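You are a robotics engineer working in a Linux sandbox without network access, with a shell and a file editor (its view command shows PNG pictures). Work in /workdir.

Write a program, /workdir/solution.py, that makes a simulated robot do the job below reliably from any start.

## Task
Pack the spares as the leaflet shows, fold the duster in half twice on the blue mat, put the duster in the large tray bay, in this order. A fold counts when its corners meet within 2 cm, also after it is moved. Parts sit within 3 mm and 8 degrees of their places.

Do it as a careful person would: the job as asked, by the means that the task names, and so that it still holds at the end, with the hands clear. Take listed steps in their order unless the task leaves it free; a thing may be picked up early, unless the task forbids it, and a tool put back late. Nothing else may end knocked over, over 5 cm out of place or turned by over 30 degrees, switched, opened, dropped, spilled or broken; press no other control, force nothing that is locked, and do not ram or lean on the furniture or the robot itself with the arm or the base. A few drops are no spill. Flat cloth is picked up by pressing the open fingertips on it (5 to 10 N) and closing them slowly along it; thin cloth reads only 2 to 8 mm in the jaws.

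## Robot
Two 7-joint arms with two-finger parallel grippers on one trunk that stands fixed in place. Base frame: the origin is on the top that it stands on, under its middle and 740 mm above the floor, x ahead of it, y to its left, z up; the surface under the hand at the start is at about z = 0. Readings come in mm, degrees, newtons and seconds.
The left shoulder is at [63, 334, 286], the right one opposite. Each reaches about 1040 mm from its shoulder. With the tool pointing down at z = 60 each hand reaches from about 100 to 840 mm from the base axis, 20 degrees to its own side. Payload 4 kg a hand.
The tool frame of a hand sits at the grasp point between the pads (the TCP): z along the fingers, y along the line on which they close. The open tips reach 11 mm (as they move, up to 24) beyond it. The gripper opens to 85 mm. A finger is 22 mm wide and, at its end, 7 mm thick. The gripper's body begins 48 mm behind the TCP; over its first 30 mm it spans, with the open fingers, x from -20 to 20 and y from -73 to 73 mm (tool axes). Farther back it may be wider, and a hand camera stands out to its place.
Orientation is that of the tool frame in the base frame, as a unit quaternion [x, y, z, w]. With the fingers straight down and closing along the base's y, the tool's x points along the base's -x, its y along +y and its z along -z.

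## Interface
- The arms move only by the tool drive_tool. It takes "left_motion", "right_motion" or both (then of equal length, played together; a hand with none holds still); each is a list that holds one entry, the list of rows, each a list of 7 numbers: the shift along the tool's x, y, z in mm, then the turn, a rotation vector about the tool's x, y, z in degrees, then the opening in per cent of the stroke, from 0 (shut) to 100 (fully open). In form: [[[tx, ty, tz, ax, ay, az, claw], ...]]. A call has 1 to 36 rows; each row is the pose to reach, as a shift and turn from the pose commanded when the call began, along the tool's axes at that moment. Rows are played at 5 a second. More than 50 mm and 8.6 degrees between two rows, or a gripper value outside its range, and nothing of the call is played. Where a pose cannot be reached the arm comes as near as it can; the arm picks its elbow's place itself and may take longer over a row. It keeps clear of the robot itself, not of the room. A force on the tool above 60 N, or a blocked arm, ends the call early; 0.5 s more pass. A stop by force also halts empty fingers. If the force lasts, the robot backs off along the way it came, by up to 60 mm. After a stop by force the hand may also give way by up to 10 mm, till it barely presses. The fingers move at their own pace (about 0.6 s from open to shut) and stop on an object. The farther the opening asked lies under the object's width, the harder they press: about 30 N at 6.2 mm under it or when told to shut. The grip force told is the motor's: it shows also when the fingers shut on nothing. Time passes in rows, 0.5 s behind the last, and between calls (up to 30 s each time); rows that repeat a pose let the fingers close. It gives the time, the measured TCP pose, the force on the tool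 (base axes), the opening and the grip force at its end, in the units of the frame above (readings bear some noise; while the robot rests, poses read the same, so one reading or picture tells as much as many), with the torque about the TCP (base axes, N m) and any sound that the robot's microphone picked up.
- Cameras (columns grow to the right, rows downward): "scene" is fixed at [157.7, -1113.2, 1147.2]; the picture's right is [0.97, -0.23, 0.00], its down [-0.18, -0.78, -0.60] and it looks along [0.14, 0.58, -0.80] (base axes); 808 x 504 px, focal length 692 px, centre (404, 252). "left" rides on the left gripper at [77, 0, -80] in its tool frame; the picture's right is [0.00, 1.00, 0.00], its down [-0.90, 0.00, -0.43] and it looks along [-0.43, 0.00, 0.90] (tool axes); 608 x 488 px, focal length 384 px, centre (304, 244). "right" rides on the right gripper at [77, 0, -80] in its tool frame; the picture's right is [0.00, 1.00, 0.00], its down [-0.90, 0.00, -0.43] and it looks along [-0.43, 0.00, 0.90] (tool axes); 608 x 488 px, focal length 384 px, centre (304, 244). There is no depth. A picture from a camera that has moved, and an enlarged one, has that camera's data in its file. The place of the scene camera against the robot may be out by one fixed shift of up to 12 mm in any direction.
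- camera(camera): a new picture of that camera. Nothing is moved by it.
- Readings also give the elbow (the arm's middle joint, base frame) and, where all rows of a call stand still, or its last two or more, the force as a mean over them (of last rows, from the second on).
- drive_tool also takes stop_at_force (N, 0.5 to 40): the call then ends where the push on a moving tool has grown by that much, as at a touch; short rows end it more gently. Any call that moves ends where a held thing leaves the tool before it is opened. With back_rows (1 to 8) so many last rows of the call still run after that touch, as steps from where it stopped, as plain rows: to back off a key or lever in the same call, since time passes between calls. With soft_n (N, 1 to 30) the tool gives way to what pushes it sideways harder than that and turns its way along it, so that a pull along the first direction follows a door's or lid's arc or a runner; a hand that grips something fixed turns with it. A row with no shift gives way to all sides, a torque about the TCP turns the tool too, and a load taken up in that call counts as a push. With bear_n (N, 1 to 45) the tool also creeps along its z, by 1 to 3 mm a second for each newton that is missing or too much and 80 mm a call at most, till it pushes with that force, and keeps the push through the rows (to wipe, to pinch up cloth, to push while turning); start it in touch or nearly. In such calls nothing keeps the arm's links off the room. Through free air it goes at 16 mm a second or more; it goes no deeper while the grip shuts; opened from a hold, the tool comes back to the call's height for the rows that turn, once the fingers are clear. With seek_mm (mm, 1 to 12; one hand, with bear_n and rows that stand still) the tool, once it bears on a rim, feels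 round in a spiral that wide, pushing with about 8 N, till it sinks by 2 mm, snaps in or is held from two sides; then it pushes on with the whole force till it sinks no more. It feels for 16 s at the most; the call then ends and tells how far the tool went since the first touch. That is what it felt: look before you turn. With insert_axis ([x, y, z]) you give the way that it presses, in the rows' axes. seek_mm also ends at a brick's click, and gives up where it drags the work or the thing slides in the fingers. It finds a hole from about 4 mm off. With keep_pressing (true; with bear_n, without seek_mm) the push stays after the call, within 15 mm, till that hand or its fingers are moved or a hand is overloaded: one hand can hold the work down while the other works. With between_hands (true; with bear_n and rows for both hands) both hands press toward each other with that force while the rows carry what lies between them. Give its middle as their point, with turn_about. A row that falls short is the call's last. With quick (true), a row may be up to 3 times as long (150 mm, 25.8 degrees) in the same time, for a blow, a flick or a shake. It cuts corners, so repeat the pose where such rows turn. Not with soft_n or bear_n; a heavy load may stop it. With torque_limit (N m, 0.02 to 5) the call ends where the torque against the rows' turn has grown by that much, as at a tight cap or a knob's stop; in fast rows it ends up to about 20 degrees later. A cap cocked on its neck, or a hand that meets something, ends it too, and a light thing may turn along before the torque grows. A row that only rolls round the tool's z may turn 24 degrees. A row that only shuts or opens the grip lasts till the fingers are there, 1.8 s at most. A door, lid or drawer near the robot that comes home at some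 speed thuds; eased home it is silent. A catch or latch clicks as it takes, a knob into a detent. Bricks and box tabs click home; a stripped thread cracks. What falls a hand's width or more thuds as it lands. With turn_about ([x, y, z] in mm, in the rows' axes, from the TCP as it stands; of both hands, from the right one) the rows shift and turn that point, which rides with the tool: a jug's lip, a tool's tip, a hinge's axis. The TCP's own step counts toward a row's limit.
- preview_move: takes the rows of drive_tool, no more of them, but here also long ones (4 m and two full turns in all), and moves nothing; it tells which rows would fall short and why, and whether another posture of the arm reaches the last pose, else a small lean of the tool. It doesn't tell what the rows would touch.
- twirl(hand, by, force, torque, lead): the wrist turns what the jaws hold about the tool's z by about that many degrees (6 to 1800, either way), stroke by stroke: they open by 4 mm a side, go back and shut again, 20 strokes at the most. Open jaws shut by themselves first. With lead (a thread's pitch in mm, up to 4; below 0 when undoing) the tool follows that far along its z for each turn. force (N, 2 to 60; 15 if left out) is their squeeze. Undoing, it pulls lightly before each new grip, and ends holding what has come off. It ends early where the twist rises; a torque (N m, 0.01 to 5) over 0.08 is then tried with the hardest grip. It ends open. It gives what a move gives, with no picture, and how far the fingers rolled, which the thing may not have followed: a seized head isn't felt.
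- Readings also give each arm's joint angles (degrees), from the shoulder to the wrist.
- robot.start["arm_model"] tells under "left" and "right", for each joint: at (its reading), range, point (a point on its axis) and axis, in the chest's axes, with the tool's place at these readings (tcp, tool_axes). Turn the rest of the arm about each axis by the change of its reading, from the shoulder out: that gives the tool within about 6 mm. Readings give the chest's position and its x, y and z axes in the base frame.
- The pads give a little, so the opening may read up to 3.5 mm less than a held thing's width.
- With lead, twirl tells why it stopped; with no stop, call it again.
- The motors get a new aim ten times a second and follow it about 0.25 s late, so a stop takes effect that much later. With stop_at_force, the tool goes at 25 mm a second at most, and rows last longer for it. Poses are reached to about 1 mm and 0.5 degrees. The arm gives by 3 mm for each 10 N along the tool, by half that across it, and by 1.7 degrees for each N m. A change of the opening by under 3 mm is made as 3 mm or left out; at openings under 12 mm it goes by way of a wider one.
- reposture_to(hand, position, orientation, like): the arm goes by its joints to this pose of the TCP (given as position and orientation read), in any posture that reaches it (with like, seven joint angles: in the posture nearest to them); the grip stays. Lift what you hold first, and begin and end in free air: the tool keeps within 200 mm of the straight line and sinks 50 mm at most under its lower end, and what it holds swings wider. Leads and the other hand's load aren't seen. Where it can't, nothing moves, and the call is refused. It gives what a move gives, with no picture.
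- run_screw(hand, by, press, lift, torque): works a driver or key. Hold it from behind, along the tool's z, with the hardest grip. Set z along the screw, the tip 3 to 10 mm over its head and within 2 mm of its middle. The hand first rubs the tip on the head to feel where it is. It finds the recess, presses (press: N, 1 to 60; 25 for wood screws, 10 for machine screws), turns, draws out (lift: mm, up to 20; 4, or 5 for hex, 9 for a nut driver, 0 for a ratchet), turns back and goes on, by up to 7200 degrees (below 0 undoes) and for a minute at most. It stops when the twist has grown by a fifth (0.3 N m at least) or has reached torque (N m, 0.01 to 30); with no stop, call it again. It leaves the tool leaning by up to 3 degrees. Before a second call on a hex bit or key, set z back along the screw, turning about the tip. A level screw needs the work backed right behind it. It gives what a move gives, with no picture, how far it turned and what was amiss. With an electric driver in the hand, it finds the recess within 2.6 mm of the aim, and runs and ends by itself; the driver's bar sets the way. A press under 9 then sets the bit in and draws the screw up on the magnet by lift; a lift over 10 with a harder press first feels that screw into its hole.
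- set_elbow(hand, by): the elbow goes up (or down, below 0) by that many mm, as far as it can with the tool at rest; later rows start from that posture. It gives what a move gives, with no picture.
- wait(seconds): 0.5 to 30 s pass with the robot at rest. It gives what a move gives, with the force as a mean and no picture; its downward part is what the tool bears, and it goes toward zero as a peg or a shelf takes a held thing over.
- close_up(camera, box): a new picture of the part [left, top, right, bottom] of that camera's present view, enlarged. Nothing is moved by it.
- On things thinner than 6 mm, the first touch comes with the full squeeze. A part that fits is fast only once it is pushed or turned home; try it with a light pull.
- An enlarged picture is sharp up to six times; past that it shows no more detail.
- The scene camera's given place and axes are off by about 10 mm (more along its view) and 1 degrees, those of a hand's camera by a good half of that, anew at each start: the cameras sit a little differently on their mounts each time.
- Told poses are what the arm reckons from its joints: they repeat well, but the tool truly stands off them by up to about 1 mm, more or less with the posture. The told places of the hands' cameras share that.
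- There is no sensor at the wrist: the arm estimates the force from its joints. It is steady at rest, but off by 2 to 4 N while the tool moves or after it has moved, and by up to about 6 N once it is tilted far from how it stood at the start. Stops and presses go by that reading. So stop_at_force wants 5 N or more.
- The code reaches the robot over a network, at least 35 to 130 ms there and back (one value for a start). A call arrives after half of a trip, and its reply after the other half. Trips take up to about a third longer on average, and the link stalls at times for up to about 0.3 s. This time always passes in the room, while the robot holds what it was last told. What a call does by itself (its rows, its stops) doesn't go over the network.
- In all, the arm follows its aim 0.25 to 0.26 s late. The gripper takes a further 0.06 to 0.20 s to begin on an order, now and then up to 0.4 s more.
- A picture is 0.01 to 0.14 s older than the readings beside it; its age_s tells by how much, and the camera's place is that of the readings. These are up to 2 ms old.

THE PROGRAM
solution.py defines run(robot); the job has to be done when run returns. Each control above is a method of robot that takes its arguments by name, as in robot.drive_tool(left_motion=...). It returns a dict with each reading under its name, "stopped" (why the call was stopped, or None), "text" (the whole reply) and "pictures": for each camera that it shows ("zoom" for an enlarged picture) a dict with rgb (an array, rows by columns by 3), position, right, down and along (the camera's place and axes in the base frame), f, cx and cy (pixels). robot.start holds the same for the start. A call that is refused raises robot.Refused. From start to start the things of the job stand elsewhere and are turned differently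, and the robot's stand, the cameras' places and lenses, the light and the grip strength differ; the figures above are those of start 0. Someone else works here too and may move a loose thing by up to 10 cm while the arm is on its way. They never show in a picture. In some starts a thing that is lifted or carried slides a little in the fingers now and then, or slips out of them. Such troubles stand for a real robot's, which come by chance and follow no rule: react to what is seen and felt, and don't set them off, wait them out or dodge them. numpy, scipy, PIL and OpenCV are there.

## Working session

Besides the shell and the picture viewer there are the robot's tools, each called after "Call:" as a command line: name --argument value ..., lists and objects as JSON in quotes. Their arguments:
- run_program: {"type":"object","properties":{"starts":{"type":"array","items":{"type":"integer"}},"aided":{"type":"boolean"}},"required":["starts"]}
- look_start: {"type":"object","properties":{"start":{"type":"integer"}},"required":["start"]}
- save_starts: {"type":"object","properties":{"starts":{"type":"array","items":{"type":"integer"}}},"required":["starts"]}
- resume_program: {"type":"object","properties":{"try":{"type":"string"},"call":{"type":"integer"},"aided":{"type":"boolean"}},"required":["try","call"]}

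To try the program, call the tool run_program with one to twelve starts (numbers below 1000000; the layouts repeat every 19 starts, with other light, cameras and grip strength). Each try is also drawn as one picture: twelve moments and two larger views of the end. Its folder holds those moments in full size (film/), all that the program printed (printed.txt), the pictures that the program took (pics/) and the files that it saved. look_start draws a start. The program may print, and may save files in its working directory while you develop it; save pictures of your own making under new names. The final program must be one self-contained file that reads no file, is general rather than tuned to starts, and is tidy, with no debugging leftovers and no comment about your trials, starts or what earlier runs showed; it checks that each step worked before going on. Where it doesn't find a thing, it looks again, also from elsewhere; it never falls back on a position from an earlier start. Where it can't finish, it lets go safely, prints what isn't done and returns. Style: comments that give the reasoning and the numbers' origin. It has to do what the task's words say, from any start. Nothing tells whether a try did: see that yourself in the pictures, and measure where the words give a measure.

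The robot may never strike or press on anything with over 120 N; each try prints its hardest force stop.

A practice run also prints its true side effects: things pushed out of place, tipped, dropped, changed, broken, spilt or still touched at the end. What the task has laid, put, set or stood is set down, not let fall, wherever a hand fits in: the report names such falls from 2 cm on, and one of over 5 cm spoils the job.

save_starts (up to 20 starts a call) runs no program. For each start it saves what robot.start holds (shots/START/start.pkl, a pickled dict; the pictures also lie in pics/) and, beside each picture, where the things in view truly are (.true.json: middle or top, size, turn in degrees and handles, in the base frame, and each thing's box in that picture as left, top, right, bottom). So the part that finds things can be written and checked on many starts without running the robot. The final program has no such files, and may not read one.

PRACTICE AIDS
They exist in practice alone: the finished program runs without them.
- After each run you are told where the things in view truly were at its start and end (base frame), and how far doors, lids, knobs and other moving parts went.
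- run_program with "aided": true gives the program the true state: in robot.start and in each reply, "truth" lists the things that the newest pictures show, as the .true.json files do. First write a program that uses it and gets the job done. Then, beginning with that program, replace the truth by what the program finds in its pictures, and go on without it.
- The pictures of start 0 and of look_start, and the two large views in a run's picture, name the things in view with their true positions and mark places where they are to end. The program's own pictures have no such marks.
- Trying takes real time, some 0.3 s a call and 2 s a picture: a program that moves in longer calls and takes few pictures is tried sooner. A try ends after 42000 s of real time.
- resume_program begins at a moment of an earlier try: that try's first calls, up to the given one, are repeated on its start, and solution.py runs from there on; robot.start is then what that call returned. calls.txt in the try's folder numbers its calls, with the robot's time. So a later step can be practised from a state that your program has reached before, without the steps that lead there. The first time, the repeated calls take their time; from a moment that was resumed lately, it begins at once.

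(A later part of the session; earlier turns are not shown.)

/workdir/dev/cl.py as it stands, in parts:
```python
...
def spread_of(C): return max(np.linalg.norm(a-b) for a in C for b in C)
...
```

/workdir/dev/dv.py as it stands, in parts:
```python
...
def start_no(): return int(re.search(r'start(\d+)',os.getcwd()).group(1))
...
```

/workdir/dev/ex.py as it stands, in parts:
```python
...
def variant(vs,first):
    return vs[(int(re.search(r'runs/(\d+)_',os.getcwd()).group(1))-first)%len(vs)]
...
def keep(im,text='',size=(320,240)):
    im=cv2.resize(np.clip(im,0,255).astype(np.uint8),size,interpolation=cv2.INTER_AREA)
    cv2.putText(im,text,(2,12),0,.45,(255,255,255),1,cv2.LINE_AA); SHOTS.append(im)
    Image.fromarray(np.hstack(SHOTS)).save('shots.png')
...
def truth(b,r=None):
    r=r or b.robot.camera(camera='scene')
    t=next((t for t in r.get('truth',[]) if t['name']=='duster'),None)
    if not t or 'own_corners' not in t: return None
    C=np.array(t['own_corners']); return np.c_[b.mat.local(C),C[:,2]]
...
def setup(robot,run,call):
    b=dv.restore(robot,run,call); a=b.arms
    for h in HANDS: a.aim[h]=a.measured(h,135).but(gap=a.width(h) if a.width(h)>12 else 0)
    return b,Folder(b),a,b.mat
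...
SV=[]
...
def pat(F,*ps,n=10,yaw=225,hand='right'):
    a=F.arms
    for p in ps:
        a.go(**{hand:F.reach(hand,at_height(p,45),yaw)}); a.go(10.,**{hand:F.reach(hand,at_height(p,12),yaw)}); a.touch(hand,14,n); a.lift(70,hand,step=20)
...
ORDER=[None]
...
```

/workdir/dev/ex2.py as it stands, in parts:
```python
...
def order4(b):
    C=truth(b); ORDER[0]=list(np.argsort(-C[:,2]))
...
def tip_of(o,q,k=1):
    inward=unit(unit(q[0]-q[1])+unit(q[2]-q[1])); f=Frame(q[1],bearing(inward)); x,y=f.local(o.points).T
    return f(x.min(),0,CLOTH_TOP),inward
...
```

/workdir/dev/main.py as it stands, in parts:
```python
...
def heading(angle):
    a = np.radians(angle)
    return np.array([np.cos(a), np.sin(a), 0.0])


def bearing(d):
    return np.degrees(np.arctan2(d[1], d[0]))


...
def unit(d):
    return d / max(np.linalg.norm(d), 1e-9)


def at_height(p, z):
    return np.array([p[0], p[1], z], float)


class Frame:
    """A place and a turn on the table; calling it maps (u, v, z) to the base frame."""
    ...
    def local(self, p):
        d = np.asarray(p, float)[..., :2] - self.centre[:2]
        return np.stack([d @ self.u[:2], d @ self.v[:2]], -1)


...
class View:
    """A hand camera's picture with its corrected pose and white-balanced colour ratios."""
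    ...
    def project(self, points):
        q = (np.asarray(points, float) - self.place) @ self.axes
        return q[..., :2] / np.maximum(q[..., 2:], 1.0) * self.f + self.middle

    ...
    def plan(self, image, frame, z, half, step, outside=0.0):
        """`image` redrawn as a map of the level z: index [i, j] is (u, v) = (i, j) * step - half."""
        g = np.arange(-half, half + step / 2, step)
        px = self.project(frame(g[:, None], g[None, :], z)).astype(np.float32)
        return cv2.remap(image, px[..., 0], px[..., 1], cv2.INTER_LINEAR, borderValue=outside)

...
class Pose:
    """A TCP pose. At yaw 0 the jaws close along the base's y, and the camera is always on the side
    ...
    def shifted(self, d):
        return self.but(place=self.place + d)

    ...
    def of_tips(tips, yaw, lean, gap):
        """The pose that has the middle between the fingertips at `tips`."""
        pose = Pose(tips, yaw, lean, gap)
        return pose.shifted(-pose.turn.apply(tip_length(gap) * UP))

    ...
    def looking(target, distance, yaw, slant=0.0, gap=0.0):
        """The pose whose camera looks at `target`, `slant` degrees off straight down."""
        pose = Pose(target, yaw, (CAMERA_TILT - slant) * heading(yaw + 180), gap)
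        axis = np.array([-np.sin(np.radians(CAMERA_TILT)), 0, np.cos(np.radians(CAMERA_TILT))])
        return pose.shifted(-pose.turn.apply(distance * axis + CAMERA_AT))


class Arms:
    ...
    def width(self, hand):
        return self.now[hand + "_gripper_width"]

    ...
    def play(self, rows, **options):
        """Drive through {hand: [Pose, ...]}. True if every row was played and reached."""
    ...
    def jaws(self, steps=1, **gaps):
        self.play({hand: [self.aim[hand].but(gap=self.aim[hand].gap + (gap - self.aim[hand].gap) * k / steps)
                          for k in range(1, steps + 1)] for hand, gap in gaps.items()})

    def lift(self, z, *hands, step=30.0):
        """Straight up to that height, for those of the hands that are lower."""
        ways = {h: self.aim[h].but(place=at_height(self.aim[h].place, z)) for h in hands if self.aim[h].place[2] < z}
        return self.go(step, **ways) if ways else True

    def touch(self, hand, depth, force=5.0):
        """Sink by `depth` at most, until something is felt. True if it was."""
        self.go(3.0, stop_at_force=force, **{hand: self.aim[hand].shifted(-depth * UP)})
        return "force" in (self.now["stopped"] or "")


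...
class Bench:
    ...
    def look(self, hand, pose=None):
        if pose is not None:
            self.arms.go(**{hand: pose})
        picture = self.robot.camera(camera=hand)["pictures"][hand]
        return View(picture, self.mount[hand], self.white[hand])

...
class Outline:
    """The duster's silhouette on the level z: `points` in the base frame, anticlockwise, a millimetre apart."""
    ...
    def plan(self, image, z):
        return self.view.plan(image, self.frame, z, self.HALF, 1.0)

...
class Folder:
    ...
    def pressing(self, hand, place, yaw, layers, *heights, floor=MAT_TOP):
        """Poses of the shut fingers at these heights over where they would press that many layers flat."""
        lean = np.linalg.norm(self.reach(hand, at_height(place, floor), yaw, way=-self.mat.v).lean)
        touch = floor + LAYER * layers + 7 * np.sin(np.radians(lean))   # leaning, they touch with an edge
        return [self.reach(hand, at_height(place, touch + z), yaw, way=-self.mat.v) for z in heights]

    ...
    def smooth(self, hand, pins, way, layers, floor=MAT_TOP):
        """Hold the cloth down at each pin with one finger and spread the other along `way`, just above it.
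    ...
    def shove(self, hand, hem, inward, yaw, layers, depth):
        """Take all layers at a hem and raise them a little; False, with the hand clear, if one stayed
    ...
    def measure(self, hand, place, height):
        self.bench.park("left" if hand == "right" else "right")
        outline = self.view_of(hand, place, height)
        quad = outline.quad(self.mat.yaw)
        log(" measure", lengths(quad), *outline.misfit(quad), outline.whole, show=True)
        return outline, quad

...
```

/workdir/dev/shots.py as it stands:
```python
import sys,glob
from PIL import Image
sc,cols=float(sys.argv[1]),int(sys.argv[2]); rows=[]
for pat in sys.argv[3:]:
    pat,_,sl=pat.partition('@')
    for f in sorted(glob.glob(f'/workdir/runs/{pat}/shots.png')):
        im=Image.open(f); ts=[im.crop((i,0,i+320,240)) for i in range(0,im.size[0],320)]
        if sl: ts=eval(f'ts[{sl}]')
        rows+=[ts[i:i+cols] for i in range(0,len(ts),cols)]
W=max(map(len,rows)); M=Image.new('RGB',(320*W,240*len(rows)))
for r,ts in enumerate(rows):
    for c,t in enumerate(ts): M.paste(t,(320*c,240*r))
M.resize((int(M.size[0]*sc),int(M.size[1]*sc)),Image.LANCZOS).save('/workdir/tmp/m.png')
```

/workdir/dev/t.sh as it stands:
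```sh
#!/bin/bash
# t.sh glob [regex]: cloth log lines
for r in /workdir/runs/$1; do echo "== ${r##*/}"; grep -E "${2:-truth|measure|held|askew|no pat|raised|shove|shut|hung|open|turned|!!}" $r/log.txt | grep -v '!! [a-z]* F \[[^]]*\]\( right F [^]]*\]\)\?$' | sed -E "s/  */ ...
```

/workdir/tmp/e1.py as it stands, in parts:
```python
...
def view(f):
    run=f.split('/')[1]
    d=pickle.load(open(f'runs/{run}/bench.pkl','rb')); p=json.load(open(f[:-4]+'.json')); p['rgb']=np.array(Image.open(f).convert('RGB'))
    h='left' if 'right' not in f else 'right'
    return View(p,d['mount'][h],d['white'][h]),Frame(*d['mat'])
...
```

View /workdir/tmp/m.png

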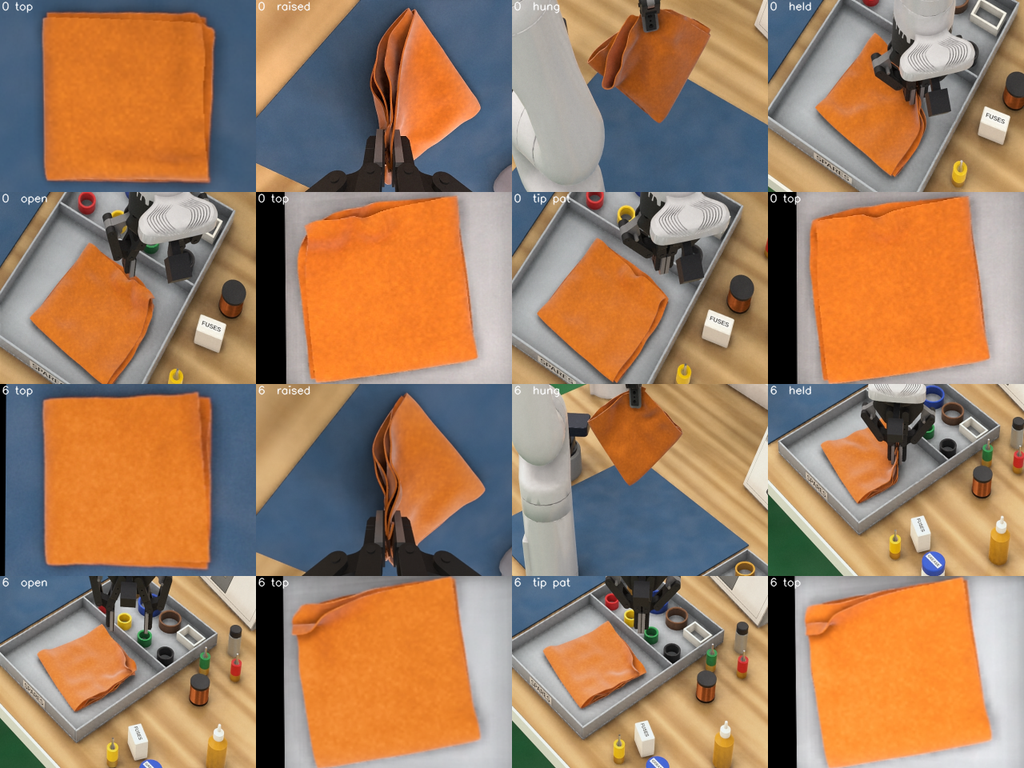

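```bash
cd /workdir
cat >> dev/ex2.py <<'E'
def close(b,p,text,s=30):
    if not SV: SV.append(View(b.robot.camera(camera='scene')['pictures']['scene']))
    x,y=SV[0].project(p); r=b.robot.close_up(camera='scene',box=[int(x-s*4/3),int(y-s),int(x+s*4/3),int(y+s)]); keep(r['pictures']['zoom']['rgb'],f'{dv.start_no()} '+text)
    tips(b,text,r)
REF=[None]
def tips(b,text,r=None):
    C=truth(b,r)
    if C is None: return
    C=C[ORDER[0]]; P_=REF[0].local(b.mat(C[:,0],C[:,1])); dv.log('  tips',text,' '.join(f'{x:.0f},{y:.0f},{z:.0f}' for (x,y),z in zip(P_,C[:,2])),f'|{cl.spread_of(C):.0f}')
def profile(b,p,text,yaw,half=38):
    pose=Pose.looking(p,300,yaw,58); b.arms.go(right=pose.but(place=at_height(pose.place,170))); b.arms.go(right=pose)
    v=b.look('right'); x,y=v.project(p); s=half*v.f/300
    r=b.robot.close_up(camera='right',box=[int(x-s*4/3),int(y-s),int(x+s*4/3),int(y+s)]); keep(r['pictures']['zoom']['rgb'],text); tips(b,text,r); b.arms.lift(170,'right')
def fetch(F,o,q,depth,lean=0,z=12,tip_at=(70,-125)):
    arms,tray=F.arms,F.bench.tray
    tip,inward=tip_of(o,q)
    if not (depth:=F.shove('right',tip,inward,bearing(inward)-90,4,depth)): return
    held=arms.aim['right'].but(lean=0*UP)
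    arms.go(15.,right=[held.shifted(d*inward+h*UP) for d,h in((30,90),(60,175))])
    way=unit(tray.u-tray.v); end=tray(*tip_at)-depth*way; yaw=tray.yaw+45; REF[0]=Frame(end,bearing(way)); L=191-depth
    T=lambda d,h,l,gap=0.:Pose.of_tips(at_height(end-d*way,h),yaw,-l*way,gap)
    arms.go(20.,right=T(L,215,0))
    arms.go(12.,right=[T(L-10,L+16,0),T(L-30,L-20,0),T(55,60,lean/2),T(0,z,lean)])
    close(F.bench,end+20*UP,f'held {arms.width("right")}')
    return end,way,yaw,depth
def unpinch(F,end,way,yaw,depth,force=5):
    a=F.arms; a.touch('right',12); g=a.aim['right']; z=g.place[2]-24; dv.log('  down',z)
    def pose(gap):
        l=min(2.5/(gap+7),.12); return Pose.of_tips(at_height(end,z)+(max(gap,6)/2-3)*way,yaw,-np.degrees(l)*way,gap)
    a.play({'right':[pose(g) for g in(6,6,14,*np.arange(18,depth+6,4))]},bear_n=force); a.lift(110,'right',step=15.)
def dress_tip(F,end,way,yaw,ds):
    F.pat('right',yaw,[end+d*way for d in ds],4,TRAY_FLOOR)
E
cat > solution.py <<'E'
import sys; sys.path.insert(0,'/workdir/dev')
from ex2 import *
def run(robot):
    k=variant([0,1],125)
    b,F,a,mat=setup(robot,'074_start0',147); dv.QUIET=True; order4(b)
    end,way,yaw,depth=fetch(F,*F.measure('left',mat(-30,85),330),56,lean=(0,45)[k],z=(14,14)[k])
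    if k==0: unpinch(F,end,way,yaw,depth)
    else:
        a.jaws(2,right=24.); g=a.aim['right']; close(b,end+20*UP,'opened')
        a.go(5.,right=[g.shifted(45*way+2*UP).but(lean=-25*way),g.shifted(55*way+60*UP).but(lean=-25*way)])
    profile(b,end+30*way+12*UP,'open',yaw+90)
    o,q=F.measure('right',b.tray(*BAY_CENTRE),260); t=(o.points@way).max()-end@way
    dress_tip(F,end,way,yaw,(t-14,t-28,t-42,t-4))
    profile(b,end+30*way+12*UP,'patted',yaw+90)
    o,q=F.measure('right',b.tray(*BAY_CENTRE),260); keep(o.view.plan(o.view.rgb,Frame(q.mean(0),mat.yaw-90),8,107,2/3)[40:280,::-1],'top')
E
```

```text
(no output)
```

Call:
resume_program --try "103_start0" --call 147 --aided true

```text
start 0: the program ran to its end; ended at 393 s after 38 calls; force stops 0; side effects: none; picture: runs/125_start0/film.png
truly, at the start (base frame, mm): spares tray middle [389.0, -438.0, 12.0], turned -45.0 degrees; red wire nozzle middle [608.0, -462.0, 23.0], turned -26.0 degrees; yellow wire nozzle middle [434.0, -600.0, 23.0], turned -18.0 degrees; green wire nozzle middle [576.0, -572.0, 23.0], turned -57.0 degrees; spare sensor middle [660.0, -409.0, 23.0], turned -68.0 degrees; oil dropper middle [600.0, -630.0, 37.0], turned -82.0 degrees; grease pot middle [521.0, -691.0, 16.0], turned -14.0 degrees; test wire spool middle [541.0, -516.0, 17.0], turned -57.0 degrees; fuse pack middle [497.0, -552.0, 16.0], turned -34.0 degrees; duster middle [184.0, -192.0, 23.0], its own corners [[86.0, -217.0, 16.0], [173.0, -241.0, 5.0], [193.0, -240.0, 18.0], [220.0, -118.0, 4.0]], 24% lying open; blue mat top [159.0, -202.0, 3.0], turned -45.0 degrees; large tray bay top [344.0, -483.0, 4.0], turned -45.0 degrees; leaflet middle [567.0, -94.0, 133.0], turned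 -63.0 degrees
truly, at the end (base frame, mm): spares tray middle [389.0, -438.0, 12.0], turned -45.0 degrees; red wire nozzle middle [608.0, -462.0, 23.0], turned -26.0 degrees; yellow wire nozzle middle [434.0, -600.0, 23.0], turned -18.0 degrees; green wire nozzle middle [576.0, -572.0, 23.0], turned -57.0 degrees; spare sensor middle [660.0, -409.0, 23.0], turned -68.0 degrees; oil dropper middle [600.0, -630.0, 37.0], turned -82.0 degrees; grease pot middle [521.0, -691.0, 16.0], turned -14.0 degrees; test wire spool middle [541.0, -516.0, 17.0], turned -57.0 degrees; fuse pack middle [497.0, -552.0, 16.0], turned -34.0 degrees; duster middle [353.0, -472.0, 8.0], its own corners [[340.0, -555.0, 12.0], [344.0, -545.0, 10.0], [334.0, -557.0, 5.0], [339.0, -527.0, 5.0]], 26% lying open; blue mat top [159.0, -202.0, 3.0], turned -45.0 degrees; large tray bay top [344.0, -483.0, 4.0], turned -45.0 degrees; leaflet middle [567.0, -94.0, 133.0], turned -63.0 degrees
```

Call:
resume_program --try "103_start0" --call 147 --aided true

```text
start 0: the program ran to its end; ended at 392 s after 38 calls; force stops 0; side effects: none; picture: runs/126_start0/film.png
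truly, at the start (base frame, mm): spares tray middle [389.0, -438.0, 12.0], turned -45.0 degrees; red wire nozzle middle [608.0, -462.0, 23.0], turned -26.0 degrees; yellow wire nozzle middle [434.0, -600.0, 23.0], turned -18.0 degrees; green wire nozzle middle [576.0, -572.0, 23.0], turned -57.0 degrees; spare sensor middle [660.0, -409.0, 23.0], turned -68.0 degrees; oil dropper middle [600.0, -630.0, 37.0], turned -82.0 degrees; grease pot middle [521.0, -691.0, 16.0], turned -14.0 degrees; test wire spool middle [541.0, -516.0, 17.0], turned -57.0 degrees; fuse pack middle [497.0, -552.0, 16.0], turned -34.0 degrees; duster middle [184.0, -192.0, 23.0], its own corners [[86.0, -217.0, 16.0], [173.0, -241.0, 5.0], [193.0, -240.0, 18.0], [220.0, -118.0, 4.0]], 24% lying open; blue mat top [159.0, -202.0, 3.0], turned -45.0 degrees; large tray bay top [344.0, -483.0, 4.0], turned -45.0 degrees; leaflet middle [567.0, -94.0, 133.0], turned -63.0 degrees
truly, at the end (base frame, mm): spares tray middle [389.0, -438.0, 12.0], turned -45.0 degrees; red wire nozzle middle [608.0, -462.0, 23.0], turned -26.0 degrees; yellow wire nozzle middle [434.0, -600.0, 23.0], turned -18.0 degrees; green wire nozzle middle [576.0, -572.0, 23.0], turned -57.0 degrees; spare sensor middle [660.0, -409.0, 23.0], turned -68.0 degrees; oil dropper middle [600.0, -630.0, 37.0], turned -82.0 degrees; grease pot middle [521.0, -691.0, 16.0], turned -14.0 degrees; test wire spool middle [541.0, -516.0, 17.0], turned -57.0 degrees; fuse pack middle [497.0, -552.0, 16.0], turned -34.0 degrees; duster middle [345.0, -472.0, 8.0], its own corners [[349.0, -562.0, 6.0], [347.0, -561.0, 5.0], [345.0, -557.0, 5.0], [340.0, -516.0, 5.0]], 27% lying open; blue mat top [159.0, -202.0, 3.0], turned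 -45.0 degrees; large tray bay top [344.0, -483.0, 4.0], turned -45.0 degrees; leaflet middle [567.0, -94.0, 133.0], turned -63.0 degrees
```

```bash
cd /workdir; bash dev/t.sh "12[56]_*" 'tips|shoved|down|!!' 130; python3 dev/shots.py 0.9 5 '125_*' '126_*'
```

```text
== 125_start0
[157] shoved 56 1.24 7.3 6.4
[164] tips held 4.5 1,-3,37 1,-2,26 1,-10,20 2,-7,11 |26
[165] down 10.1
[171] tips open 31,-8,20 25,-2,9 29,-14,5 8,-8,5 |27
[182] tips patted 36,-7,12 26,-3,10 38,-13,5 8,-9,5 |30
== 126_start0
[157] shoved 56 1.04 7.6 4.8
[164] tips held 4.5 23,-6,33 8,-2,18 2,-7,12 -3,-5,5 |38
[166] tips opened 30,-5,28 14,-2,16 6,-8,10 -4,-7,5 |41
[171] tips open 40,-0,9 33,1,5 33,-2,5 -3,-8,5 |44
[182] tips patted 43,2,6 42,-0,5 38,-2,5 -3,-8,5 |47
```

View /workdir/tmp/m.png

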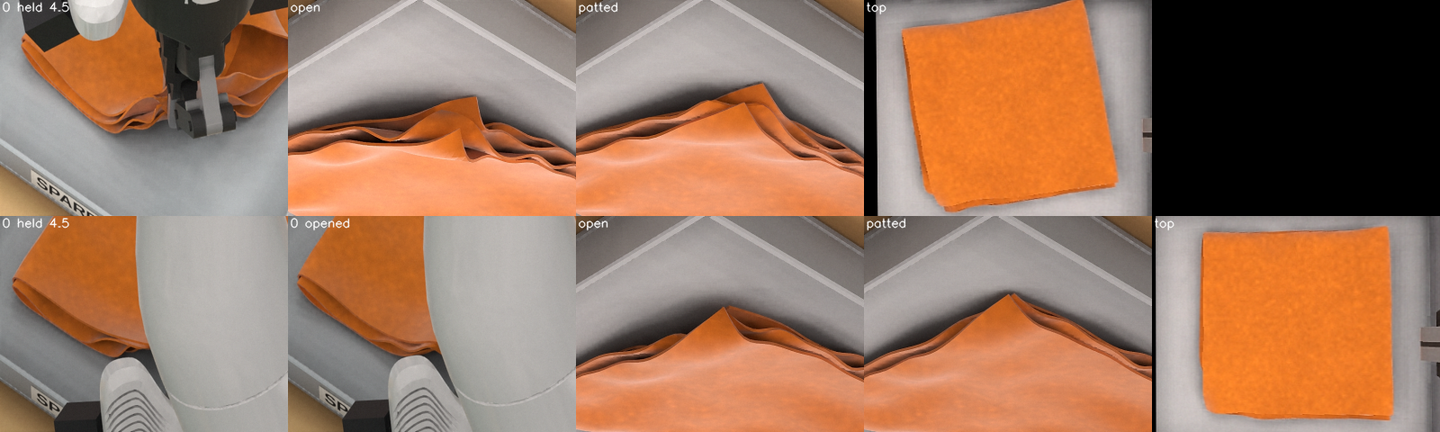

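```bash
cd /workdir
python3 - <<'E'
import re
s=open('dev/ex2.py').read()
s=s.replace("def fetch(F,o,q,depth,lean=0,z=12,tip_at=(70,-125)):","def fetch(F,o,q,depth,lean=0,z=12,tip_at=(70,-125),flip=0):").replace("yaw=tray.yaw+45; REF[0]","yaw=tray.yaw+45+180*flip; REF[0]")
s=s.replace("""    close(F.bench,end+20*UP,f'held {arms.width("right")}')""","""    tips(F.bench,f'held {arms.width("right")}')""")
s+='''
def tipview(F,p,text,half=50):
    b=F.bench; v=b.look('right',Pose.looking(p,230,b.tray.yaw+180,15)); x,y=v.project(p); s=half*v.f/230
    r=b.robot.close_up(camera='right',box=[int(x-s*4/3),int(y-s),int(x+s*4/3),int(y+s)]); keep(r['pictures']['zoom']['rgb'],f'{dv.start_no()} '+text); tips(b,text,r)
    return Outline(v,TRAY_FLOOR+6)
'''
open('dev/ex2.py','w').write(s)
E
cat > solution.py <<'E'
import sys; sys.path.insert(0,'/workdir/dev')
from ex2 import *
def run(robot):
    r,call=variant([('074_start0',147),('076_start6',201)],127)
    b,F,a,mat=setup(robot,r,call); dv.QUIET=True; order4(b)
    end,way,yaw,depth=fetch(F,*F.measure('left',mat(-30,85),330),56,lean=40,z=16,flip=1)
    a.jaws(2,right=24.); g=a.aim['right']; tips(b,'opened')
    a.go(5.,right=[g.shifted(45*way+2*UP).but(lean=-20*way),g.shifted(50*way+60*UP).but(lean=-20*way)])
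    tipview(F,end+20*way,'open')
    F.smooth('right',[end+(depth-8-88)*way],way,4,TRAY_FLOOR)
    o=tipview(F,end+20*way,'smoothed'); t=(o.points@way).max()-end@way
    dress_tip(F,end,way,yaw,(t-42,t-28,t-14,t-4))
    tipview(F,end+20*way,'patted')
    o,q=F.measure('right',b.tray(*BAY_CENTRE),260); keep(o.view.plan(o.view.rgb,Frame(q.mean(0),mat.yaw-90),8,107,2/3)[40:280,::-1],'top')
E
```

```text
(no output)
```

Call:
resume_program --try "103_start0" --call 147 --aided true

```text
start 0: the program ran to its end; ended at 396 s after 37 calls; force stops 0; side effects: none; picture: runs/127_start0/film.png
truly, at the start (base frame, mm): spares tray middle [389.0, -438.0, 12.0], turned -45.0 degrees; red wire nozzle middle [608.0, -462.0, 23.0], turned -26.0 degrees; yellow wire nozzle middle [434.0, -600.0, 23.0], turned -18.0 degrees; green wire nozzle middle [576.0, -572.0, 23.0], turned -57.0 degrees; spare sensor middle [660.0, -409.0, 23.0], turned -68.0 degrees; oil dropper middle [600.0, -630.0, 37.0], turned -82.0 degrees; grease pot middle [521.0, -691.0, 16.0], turned -14.0 degrees; test wire spool middle [541.0, -516.0, 17.0], turned -57.0 degrees; fuse pack middle [497.0, -552.0, 16.0], turned -34.0 degrees; duster middle [184.0, -192.0, 23.0], its own corners [[86.0, -217.0, 16.0], [173.0, -241.0, 5.0], [193.0, -240.0, 18.0], [220.0, -118.0, 4.0]], 24% lying open; blue mat top [159.0, -202.0, 3.0], turned -45.0 degrees; large tray bay top [344.0, -483.0, 4.0], turned -45.0 degrees; leaflet middle [567.0, -94.0, 133.0], turned -63.0 degrees
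truly, at the end (base frame, mm): spares tray middle [389.0, -438.0, 12.0], turned -45.0 degrees; red wire nozzle middle [608.0, -462.0, 23.0], turned -26.0 degrees; yellow wire nozzle middle [434.0, -600.0, 23.0], turned -18.0 degrees; green wire nozzle middle [576.0, -572.0, 23.0], turned -57.0 degrees; spare sensor middle [660.0, -409.0, 23.0], turned -68.0 degrees; oil dropper middle [600.0, -630.0, 37.0], turned -82.0 degrees; grease pot middle [521.0, -691.0, 16.0], turned -14.0 degrees; test wire spool middle [541.0, -516.0, 17.0], turned -57.0 degrees; fuse pack middle [497.0, -552.0, 16.0], turned -34.0 degrees; duster middle [353.0, -472.0, 12.0], its own corners [[348.0, -566.0, 12.0], [350.0, -542.0, 10.0], [351.0, -551.0, 15.0], [352.0, -530.0, 15.0]], 24% lying open; blue mat top [159.0, -202.0, 3.0], turned -45.0 degrees; large tray bay top [344.0, -483.0, 4.0], turned -45.0 degrees; leaflet middle [567.0, -94.0, 133.0], turned -63.0 degrees
```

Call:
resume_program --try "106_start6" --call 201 --aided true

```text
start 6: the program ran to its end; ended at 540 s after 37 calls; force stops 0; side effects: none; picture: runs/128_start6/film.png
truly, at the start (base frame, mm): spares tray middle [389.0, -438.0, 12.0], turned -45.0 degrees; red wire nozzle middle [615.0, -474.0, 23.0], turned -31.0 degrees; yellow wire nozzle middle [413.0, -666.0, 23.0], turned -77.0 degrees; green wire nozzle middle [561.0, -465.0, 23.0], turned -75.0 degrees; spare sensor middle [615.0, -416.0, 23.0], turned -34.0 degrees; oil dropper middle [577.0, -654.0, 37.0], turned -20.0 degrees; grease pot middle [475.0, -701.0, 16.0], turned -46.0 degrees; test wire spool middle [552.0, -525.0, 17.0], turned -35.0 degrees; fuse pack middle [452.0, -638.0, 16.0], turned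 -69.0 degrees; duster middle [184.0, -192.0, 23.0], its own corners [[86.0, -217.0, 16.0], [173.0, -241.0, 5.0], [193.0, -240.0, 18.0], [220.0, -118.0, 4.0]], 24% lying open; blue mat top [159.0, -201.0, 3.0], turned -45.0 degrees; large tray bay top [344.0, -483.0, 4.0], turned -45.0 degrees; leaflet middle [606.0, -135.0, 133.0], turned -55.0 degrees
truly, at the end (base frame, mm): spares tray middle [389.0, -438.0, 12.0], turned -45.0 degrees; red wire nozzle middle [615.0, -474.0, 23.0], turned -31.0 degrees; yellow wire nozzle middle [413.0, -666.0, 23.0], turned -77.0 degrees; green wire nozzle middle [561.0, -465.0, 23.0], turned -75.0 degrees; spare sensor middle [615.0, -416.0, 23.0], turned -34.0 degrees; oil dropper middle [577.0, -654.0, 37.0], turned -20.0 degrees; grease pot middle [475.0, -701.0, 16.0], turned -46.0 degrees; test wire spool middle [552.0, -525.0, 17.0], turned -35.0 degrees; fuse pack middle [452.0, -638.0, 16.0], turned -69.0 degrees; duster middle [345.0, -485.0, 14.0], its own corners [[347.0, -558.0, 20.0], [355.0, -551.0, 17.0], [360.0, -575.0, 5.0], [349.0, -567.0, 15.0]], 21% lying open; blue mat top [159.0, -201.0, 3.0], turned -45.0 degrees; large tray bay top [344.0, -483.0, 4.0], turned -45.0 degrees; leaflet middle [606.0, -135.0, 133.0], turned -55.0 degrees
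```

```bash
cd /workdir; bash dev/t.sh "12[78]_*" 'tips|shoved|down|!!' 130; python3 dev/shots.py 0.9 5 '127_*' '128_*'
```

```text
== 127_start0
[157] shoved 56 1.24 6.4 5.9
[163] tips held 3.9 16,12,37 9,4,29 4,5,24 -1,4,18 |27
[165] tips opened 22,0,43 14,2,23 9,4,34 -3,4,20 |34
[169] tips open 46,3,15 21,2,8 26,5,18 2,4,16 |44
[175] tips smoothed 46,2,14 24,3,10 32,5,18 8,5,18 |38
[182] tips patted 47,1,12 23,2,10 32,4,15 11,4,15 |36
== 128_start6
[211] shoved 56 1.34 7.5 6.8
[217] tips held 6.5 13,24,27 13,3,33 1,-3,19 -1,-1,16 |31
[219] tips opened 20,26,23 11,4,36 -1,1,30 2,-1,27 |34
[223] tips open 43,22,5 39,4,23 31,4,26 15,3,23 |39
[229] tips smoothed 56,11,5 48,-1,18 40,-2,22 33,5,19 |28
[236] tips patted 57,11,5 49,-0,15 40,-2,20 33,6,17 |27
```

View /workdir/tmp/m.png

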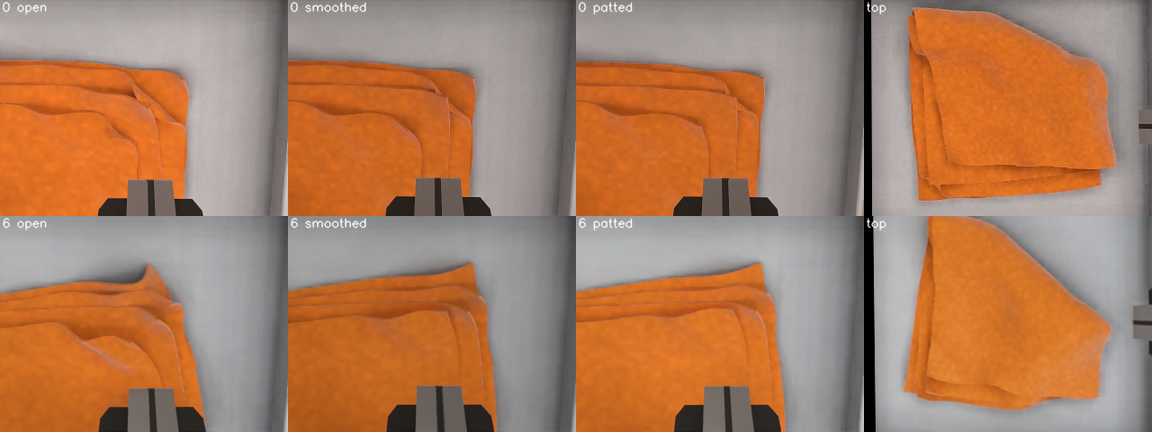

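```bash
cd /workdir; cat >> dev/ex2.py <<'E'
def fetch2(F,o,q,depth,prebend,l0=55,lean=40,z=16,tip_at=(70,-125),back=25):
    arms,tray,mat=F.arms,F.bench.tray,F.mat
    tip,inward=tip_of(o,q)
    if not (depth:=F.shove('right',tip,inward,bearing(inward)-90,4,depth)): return
    held=arms.aim['right'].but(lean=0*UP)
    way=unit(tray.u-tray.v); end=tray(*tip_at)-depth*way; yaw=tray.yaw+225; REF[0]=Frame(end,bearing(way)); L=191-depth
    T=lambda d,h,l,gap=0.:Pose.of_tips(at_height(end-d*way,h),yaw,-l*way,gap)
    if prebend:
        w2=heading(mat.yaw-15); M=lambda u,v,h,l:Pose.of_tips(mat(u,v,h),yaw+30,-l*w2,0.)
        arms.go(15.,right=[held.shifted(50*inward+75*UP),M(40,70,120,20),M(110,55,85,40),M(165,40,55,45)])
        close(F.bench,mat(110,55,20),'dragged',70)
        arms.go(15.,right=[M(150,40,110,45),M(130,40,190,50)])
    else: arms.go(15.,right=[held.shifted(d*inward+h*UP) for d,h in((30,90),(60,175))])
    arms.go(20.,right=T(L+back,200,l0))
    arms.go(12.,right=[T(L+back-10,L+25,l0),T(L-15,L-5,l0)])
    close(F.bench,end-L*way+60*UP,'landing',70)
    arms.go(12.,right=[T(L-55,L-35,l0),T(40,55,lean),T(0,z,lean)])
    tips(F.bench,f'held {arms.width("right")}')
    return end,way,yaw,depth
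def flop(F,end,way,yaw,depth):
    b,a,mat=F.bench,F.arms,F.mat
    a.jaws(2,right=24.); g=a.aim['right']
    a.go(5.,right=[g.shifted(45*way+2*UP).but(lean=-20*way),g.shifted(50*way+60*UP).but(lean=-20*way)])
    tipview(F,end+20*way,'open')
    F.smooth('right',[end+(depth-8-88)*way],way,4,TRAY_FLOOR)
    o=tipview(F,end+20*way,'smoothed'); t=(o.points@way).max()-end@way
    dress_tip(F,end,way,yaw,(t-42,t-28,t-14,t-4)); tips(b,'patted')
    o,q=F.measure('right',b.tray(*BAY_CENTRE),260); keep(o.view.plan(o.view.rgb,Frame(q.mean(0),mat.yaw-90),8,107,2/3)[40:280,::-1],'top')
E
cat > solution.py <<'E'
import sys; sys.path.insert(0,'/workdir/dev')
from ex2 import *
def run(robot):
    k=variant([0,1],129)
    b,F,a,mat=setup(robot,'074_start0',147); dv.QUIET=True; order4(b)
    flop(F,*fetch2(F,*F.measure('left',mat(-30,85),330),56,k))
E
```

```text
(no output)
```

Call:
resume_program --try "103_start0" --call 147 --aided true

```text
start 0: the program ran to its end; ended at 391 s after 37 calls; force stops 0; side effects: none; picture: runs/129_start0/film.png
truly, at the start (base frame, mm): spares tray middle [389.0, -438.0, 12.0], turned -45.0 degrees; red wire nozzle middle [608.0, -462.0, 23.0], turned -26.0 degrees; yellow wire nozzle middle [434.0, -600.0, 23.0], turned -18.0 degrees; green wire nozzle middle [576.0, -572.0, 23.0], turned -57.0 degrees; spare sensor middle [660.0, -409.0, 23.0], turned -68.0 degrees; oil dropper middle [600.0, -630.0, 37.0], turned -82.0 degrees; grease pot middle [521.0, -691.0, 16.0], turned -14.0 degrees; test wire spool middle [541.0, -516.0, 17.0], turned -57.0 degrees; fuse pack middle [497.0, -552.0, 16.0], turned -34.0 degrees; duster middle [184.0, -192.0, 23.0], its own corners [[86.0, -217.0, 16.0], [173.0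, -241.0, 5.0], [193.0, -240.0, 18.0], [220.0, -118.0, 4.0]], 24% lying open; blue mat top [159.0, -202.0, 3.0], turned -45.0 degrees; large tray bay top [344.0, -483.0, 4.0], turned -45.0 degrees; leaflet middle [567.0, -94.0, 133.0], turned -63.0 degrees
truly, at the end (base frame, mm): spares tray middle [389.0, -438.0, 12.0], turned -45.0 degrees; red wire nozzle middle [608.0, -462.0, 23.0], turned -26.0 degrees; yellow wire nozzle middle [434.0, -600.0, 23.0], turned -18.0 degrees; green wire nozzle middle [576.0, -572.0, 23.0], turned -57.0 degrees; spare sensor middle [660.0, -409.0, 23.0], turned -68.0 degrees; oil dropper middle [600.0, -630.0, 37.0], turned -82.0 degrees; grease pot middle [521.0, -691.0, 16.0], turned -14.0 degrees; test wire spool middle [541.0, -516.0, 17.0], turned -57.0 degrees; fuse pack middle [497.0, -552.0, 16.0], turned -34.0 degrees; duster middle [354.0, -515.0, 10.0], its own corners [[340.0, -608.0, 11.0], [341.0, -587.0, 10.0], [344.0, -596.0, 18.0], [348.0, -583.0, 21.0]], 25% lying open; blue mat top [159.0, -202.0, 3.0], turned -45.0 degrees; large tray bay top [344.0, -483.0, 4.0], turned -45.0 degrees; leaflet middle [567.0, -94.0, 133.0], turned -63.0 degrees
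```

Call:
resume_program --try "103_start0" --call 147 --aided true

```text
start 0: the program ran to its end; ended at 399 s after 39 calls; force stops 0; side effects: none; picture: runs/130_start0/film.png
truly, at the start (base frame, mm): spares tray middle [389.0, -438.0, 12.0], turned -45.0 degrees; red wire nozzle middle [608.0, -462.0, 23.0], turned -26.0 degrees; yellow wire nozzle middle [434.0, -600.0, 23.0], turned -18.0 degrees; green wire nozzle middle [576.0, -572.0, 23.0], turned -57.0 degrees; spare sensor middle [660.0, -409.0, 23.0], turned -68.0 degrees; oil dropper middle [600.0, -630.0, 37.0], turned -82.0 degrees; grease pot middle [521.0, -691.0, 16.0], turned -14.0 degrees; test wire spool middle [541.0, -516.0, 17.0], turned -57.0 degrees; fuse pack middle [497.0, -552.0, 16.0], turned -34.0 degrees; duster middle [184.0, -192.0, 23.0], its own corners [[86.0, -217.0, 16.0], [173.0, -241.0, 5.0], [193.0, -240.0, 18.0], [220.0, -118.0, 4.0]], 24% lying open; blue mat top [159.0, -202.0, 3.0], turned -45.0 degrees; large tray bay top [344.0, -483.0, 4.0], turned -45.0 degrees; leaflet middle [567.0, -94.0, 133.0], turned -63.0 degrees
truly, at the end (base frame, mm): spares tray middle [389.0, -438.0, 12.0], turned -45.0 degrees; red wire nozzle middle [608.0, -462.0, 23.0], turned -26.0 degrees; yellow wire nozzle middle [434.0, -600.0, 23.0], turned -18.0 degrees; green wire nozzle middle [576.0, -572.0, 23.0], turned -57.0 degrees; spare sensor middle [660.0, -409.0, 23.0], turned -68.0 degrees; oil dropper middle [600.0, -630.0, 37.0], turned -82.0 degrees; grease pot middle [521.0, -691.0, 16.0], turned -14.0 degrees; test wire spool middle [541.0, -516.0, 17.0], turned -57.0 degrees; fuse pack middle [497.0, -552.0, 16.0], turned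 -34.0 degrees; duster middle [358.0, -452.0, 13.0], its own corners [[361.0, -570.0, 10.0], [353.0, -544.0, 15.0], [354.0, -546.0, 13.0], [451.0, -349.0, 14.0]], 32% lying open; blue mat top [159.0, -202.0, 3.0], turned -45.0 degrees; large tray bay top [344.0, -483.0, 4.0], turned -45.0 degrees; leaflet middle [567.0, -94.0, 133.0], turned -63.0 degrees
```

```bash
cd /workdir; bash dev/t.sh "129_*" 'tips|shoved|down|!!' 130;bash dev/t.sh "130_*" 'tips|shoved|down|!!' 130; python3 dev/shots.py 0.9 5 '129_*' '130_*'
```

```text
== 129_start0
[157] shoved 56 1.04 6.4 6.4
[164] tips landing -105,5,144 -108,4,140 -117,7,135 -125,4,131 |24
[166] tips held 5.6 12,6,34 10,4,29 3,8,22 -4,5,16 |24
[171] tips open 44,6,16 25,3,11 31,8,22 4,4,24 |41
[177] tips smoothed 85,-5,15 67,-4,10 76,-1,21 66,3,20 |21
[182] tips patted 89,-7,11 68,-6,10 77,-3,18 64,1,21 |28
== 130_start0
[157] shoved 56 1.14 8.4 8.1
[162] tips dragged -216,-20,77 -218,-39,68 -226,-41,61 -429,-61,13 |226
[166] tips landing -93,16,148 -105,2,141 -114,4,136 -177,95,5 |184
[168] tips held 3.9 23,17,41 12,3,31 5,5,24 -173,98,14 |214
[173] tips open 48,16,9 23,4,15 23,4,21 -173,99,14 |236
[179] tips smoothed 49,18,10 27,6,18 26,8,18 -170,101,14 |234
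[184] tips patted 51,14,10 25,6,15 27,7,13 -171,101,14 |239
```

View /workdir/tmp/m.png

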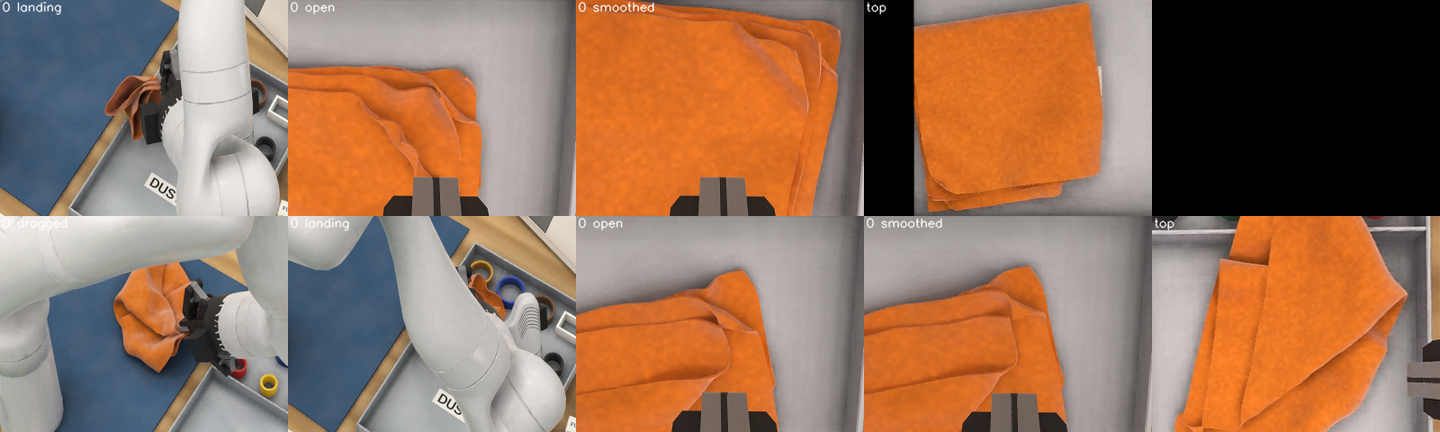

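```bash
cd /workdir
cat >> dev/ex2.py <<'E'
def fetch3(F,o,q,depth,lean=25,z=9,tip_at=(70,-125),over=6):
    arms,tray=F.arms,F.bench.tray
    tip,inward=tip_of(o,q)
    if not (depth:=F.shove('right',tip,inward,bearing(inward)-90,4,depth)): return
    held=arms.aim['right'].but(lean=0*UP)
    arms.go(15.,right=[held.shifted(d*inward+h*UP) for d,h in((30,90),(60,175))])
    way=unit(tray.u-tray.v); end=tray(*tip_at)-depth*way; yaw=tray.yaw+45; REF[0]=Frame(end,bearing(way)); L=191-depth
    T=lambda d,h,l,gap=0.:Pose.of_tips(at_height(end-d*way,h),yaw,l*way,gap)
    arms.go(20.,right=T(L,215,0))
    arms.go(12.,right=[T(L-10,L+16,0),T(L-30,L-20,0),T(50,65,0),T(-over,28,lean),T(0,z+7*np.sin(np.radians(lean)),lean)])
    tips(F.bench,f'held {arms.width("right")}')
    def pose(t,gap):
        l=lean*(1-t); d=np.cos(np.radians(l))*way+np.sin(np.radians(l))*UP
        return Pose.of_tips(at_height(end-3*way,z+7*np.sin(np.radians(l)))+gap/2*d,yaw,l*way,gap)
    arms.play({'right':[pose(t,g) for t,g in zip(np.linspace(.15,1,7),np.linspace(14,depth-6,7))]}); tips(F.bench,'opened')
    arms.lift(110,'right',step=15.)
    return end,way,yaw,depth
def slant(F,end,way,yaw,d0,d1):
    R=lambda d,z:F.pressing('right',end+d*way,yaw,4,z,floor=TRAY_FLOOR)[0]
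    F.arms.go(right=R(d0,70)); F.arms.go(10.,right=R(d0,34))
    F.arms.go(4.,right=[R(d0,26),R(d1,2),R(d1,-3),R(d1,-3),R(d1,22)]); F.arms.lift(110,'right')
def after(F,end,way,yaw,depth):
    b=F.bench; tipview(F,end+20*way,'open')
    slant(F,end,way,yaw,depth*.5,depth*.25)
    o=tipview(F,end+20*way,'slanted'); t=(o.points@way).max()-end@way
    dress_tip(F,end,way,yaw,(t-30,t-18,t-6)); tipview(F,end+20*way,'patted')
E
cat > solution.py <<'E'
import sys; sys.path.insert(0,'/workdir/dev')
from ex2 import *
def run(robot):
    r,call,d=variant([('074_start0',147,56),('076_start6',201,56),('074_start0',147,72),('076_start6',201,72)],131)
    b,F,a,mat=setup(robot,r,call); dv.QUIET=True; order4(b)
    after(F,*fetch3(F,*F.measure('left',mat(-30,85),330),d))
E
```

```text
(no output)
```

Call:
resume_program --try "103_start0" --call 147 --aided true

```text
start 0: the program ran to its end; ended at 398 s after 36 calls; force stops 0; side effects: none; picture: runs/131_start0/film.png
truly, at the start (base frame, mm): spares tray middle [389.0, -438.0, 12.0], turned -45.0 degrees; red wire nozzle middle [608.0, -462.0, 23.0], turned -26.0 degrees; yellow wire nozzle middle [434.0, -600.0, 23.0], turned -18.0 degrees; green wire nozzle middle [576.0, -572.0, 23.0], turned -57.0 degrees; spare sensor middle [660.0, -409.0, 23.0], turned -68.0 degrees; oil dropper middle [600.0, -630.0, 37.0], turned -82.0 degrees; grease pot middle [521.0, -691.0, 16.0], turned -14.0 degrees; test wire spool middle [541.0, -516.0, 17.0], turned -57.0 degrees; fuse pack middle [497.0, -552.0, 16.0], turned -34.0 degrees; duster middle [184.0, -192.0, 23.0], its own corners [[86.0, -217.0, 16.0], [173.0, -241.0, 5.0], [193.0, -240.0, 18.0], [220.0, -118.0, 4.0]], 24% lying open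; blue mat top [159.0, -202.0, 3.0], turned -45.0 degrees; large tray bay top [344.0, -483.0, 4.0], turned -45.0 degrees; leaflet middle [567.0, -94.0, 133.0], turned -63.0 degrees
truly, at the end (base frame, mm): spares tray middle [389.0, -438.0, 12.0], turned -45.0 degrees; red wire nozzle middle [608.0, -462.0, 23.0], turned -26.0 degrees; yellow wire nozzle middle [434.0, -600.0, 23.0], turned -18.0 degrees; green wire nozzle middle [576.0, -572.0, 23.0], turned -57.0 degrees; spare sensor middle [660.0, -409.0, 23.0], turned -68.0 degrees; oil dropper middle [600.0, -630.0, 37.0], turned -82.0 degrees; grease pot middle [521.0, -691.0, 16.0], turned -14.0 degrees; test wire spool middle [541.0, -516.0, 17.0], turned -57.0 degrees; fuse pack middle [497.0, -552.0, 16.0], turned -34.0 degrees; duster middle [353.0, -481.0, 8.0], its own corners [[341.0, -562.0, 17.0], [339.0, -556.0, 9.0], [333.0, -565.0, 7.0], [333.0, -560.0, 6.0]], 26% lying open; blue mat top [159.0, -202.0, 3.0], turned -45.0 degrees; large tray bay top [344.0, -483.0, 4.0], turned -45.0 degrees
```

Call:
resume_program --try "106_start6" --call 201 --aided true

```text
start 6: the program ran to its end; ended at 544 s after 36 calls; force stops 0; side effects: none; picture: runs/132_start6/film.png
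truly, at the start (base frame, mm): spares tray middle [389.0, -438.0, 12.0], turned -45.0 degrees; red wire nozzle middle [615.0, -474.0, 23.0], turned -31.0 degrees; yellow wire nozzle middle [413.0, -666.0, 23.0], turned -77.0 degrees; green wire nozzle middle [561.0, -465.0, 23.0], turned -75.0 degrees; spare sensor middle [615.0, -416.0, 23.0], turned -34.0 degrees; oil dropper middle [577.0, -654.0, 37.0], turned -20.0 degrees; grease pot middle [475.0, -701.0, 16.0], turned -46.0 degrees; test wire spool middle [552.0, -525.0, 17.0], turned -35.0 degrees; fuse pack middle [452.0, -638.0, 16.0], turned -69.0 degrees; duster middle [184.0, -192.0, 23.0], its own corners [[86.0, -217.0, 16.0], [173.0, -241.0, 5.0], [193.0, -240.0, 18.0], [220.0, -118.0, 4.0]], 24% lying open; blue mat top [159.0, -201.0, 3.0], turned -45.0 degrees; large tray bay top [344.0, -483.0, 4.0], turned -45.0 degrees; leaflet middle [606.0, -135.0, 133.0], turned -55.0 degrees
truly, at the end (base frame, mm): spares tray middle [389.0, -438.0, 12.0], turned -45.0 degrees; red wire nozzle middle [615.0, -474.0, 23.0], turned -31.0 degrees; yellow wire nozzle middle [413.0, -666.0, 23.0], turned -77.0 degrees; green wire nozzle middle [561.0, -465.0, 23.0], turned -75.0 degrees; spare sensor middle [615.0, -416.0, 23.0], turned -34.0 degrees; oil dropper middle [577.0, -654.0, 37.0], turned -20.0 degrees; grease pot middle [475.0, -701.0, 16.0], turned -46.0 degrees; test wire spool middle [552.0, -525.0, 17.0], turned -35.0 degrees; fuse pack middle [452.0, -638.0, 16.0], turned -69.0 degrees; duster middle [357.0, -484.0, 9.0], its own corners [[347.0, -572.0, 5.0], [347.0, -553.0, 5.0], [327.0, -549.0, 24.0], [348.0, -569.0, 18.0]], 27% lying open; blue mat top [159.0, -201.0, 3.0], turned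 -45.0 degrees; large tray bay top [344.0, -483.0, 4.0], turned -45.0 degrees
```

Call:
resume_program --try "103_start0" --call 147 --aided true

```text
start 0: the program ran to its end; ended at 400 s after 36 calls; force stops 0; side effects: none; picture: runs/133_start0/film.png
truly, at the start (base frame, mm): spares tray middle [389.0, -438.0, 12.0], turned -45.0 degrees; red wire nozzle middle [608.0, -462.0, 23.0], turned -26.0 degrees; yellow wire nozzle middle [434.0, -600.0, 23.0], turned -18.0 degrees; green wire nozzle middle [576.0, -572.0, 23.0], turned -57.0 degrees; spare sensor middle [660.0, -409.0, 23.0], turned -68.0 degrees; oil dropper middle [600.0, -630.0, 37.0], turned -82.0 degrees; grease pot middle [521.0, -691.0, 16.0], turned -14.0 degrees; test wire spool middle [541.0, -516.0, 17.0], turned -57.0 degrees; fuse pack middle [497.0, -552.0, 16.0], turned -34.0 degrees; duster middle [184.0, -192.0, 23.0], its own corners [[86.0, -217.0, 16.0], [173.0, -241.0, 5.0], [193.0, -240.0, 18.0], [220.0, -118.0, 4.0]], 24% lying open; blue mat top [159.0, -202.0, 3.0], turned -45.0 degrees; large tray bay top [344.0, -483.0, 4.0], turned -45.0 degrees; leaflet middle [567.0, -94.0, 133.0], turned -63.0 degrees
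truly, at the end (base frame, mm): spares tray middle [389.0, -438.0, 12.0], turned -45.0 degrees; red wire nozzle middle [608.0, -462.0, 23.0], turned -26.0 degrees; yellow wire nozzle middle [434.0, -600.0, 23.0], turned -18.0 degrees; green wire nozzle middle [576.0, -572.0, 23.0], turned -57.0 degrees; spare sensor middle [660.0, -409.0, 23.0], turned -68.0 degrees; oil dropper middle [600.0, -630.0, 37.0], turned -82.0 degrees; grease pot middle [521.0, -691.0, 16.0], turned -14.0 degrees; test wire spool middle [541.0, -516.0, 17.0], turned -57.0 degrees; fuse pack middle [497.0, -552.0, 16.0], turned -34.0 degrees; duster middle [349.0, -480.0, 8.0], its own corners [[345.0, -562.0, 8.0], [344.0, -553.0, 7.0], [342.0, -568.0, 5.0], [343.0, -529.0, 5.0]], 26% lying open; blue mat top [159.0, -202.0, 3.0], turned -45.0 degrees; large tray bay top [344.0, -483.0, 4.0], turned -45.0 degrees
```

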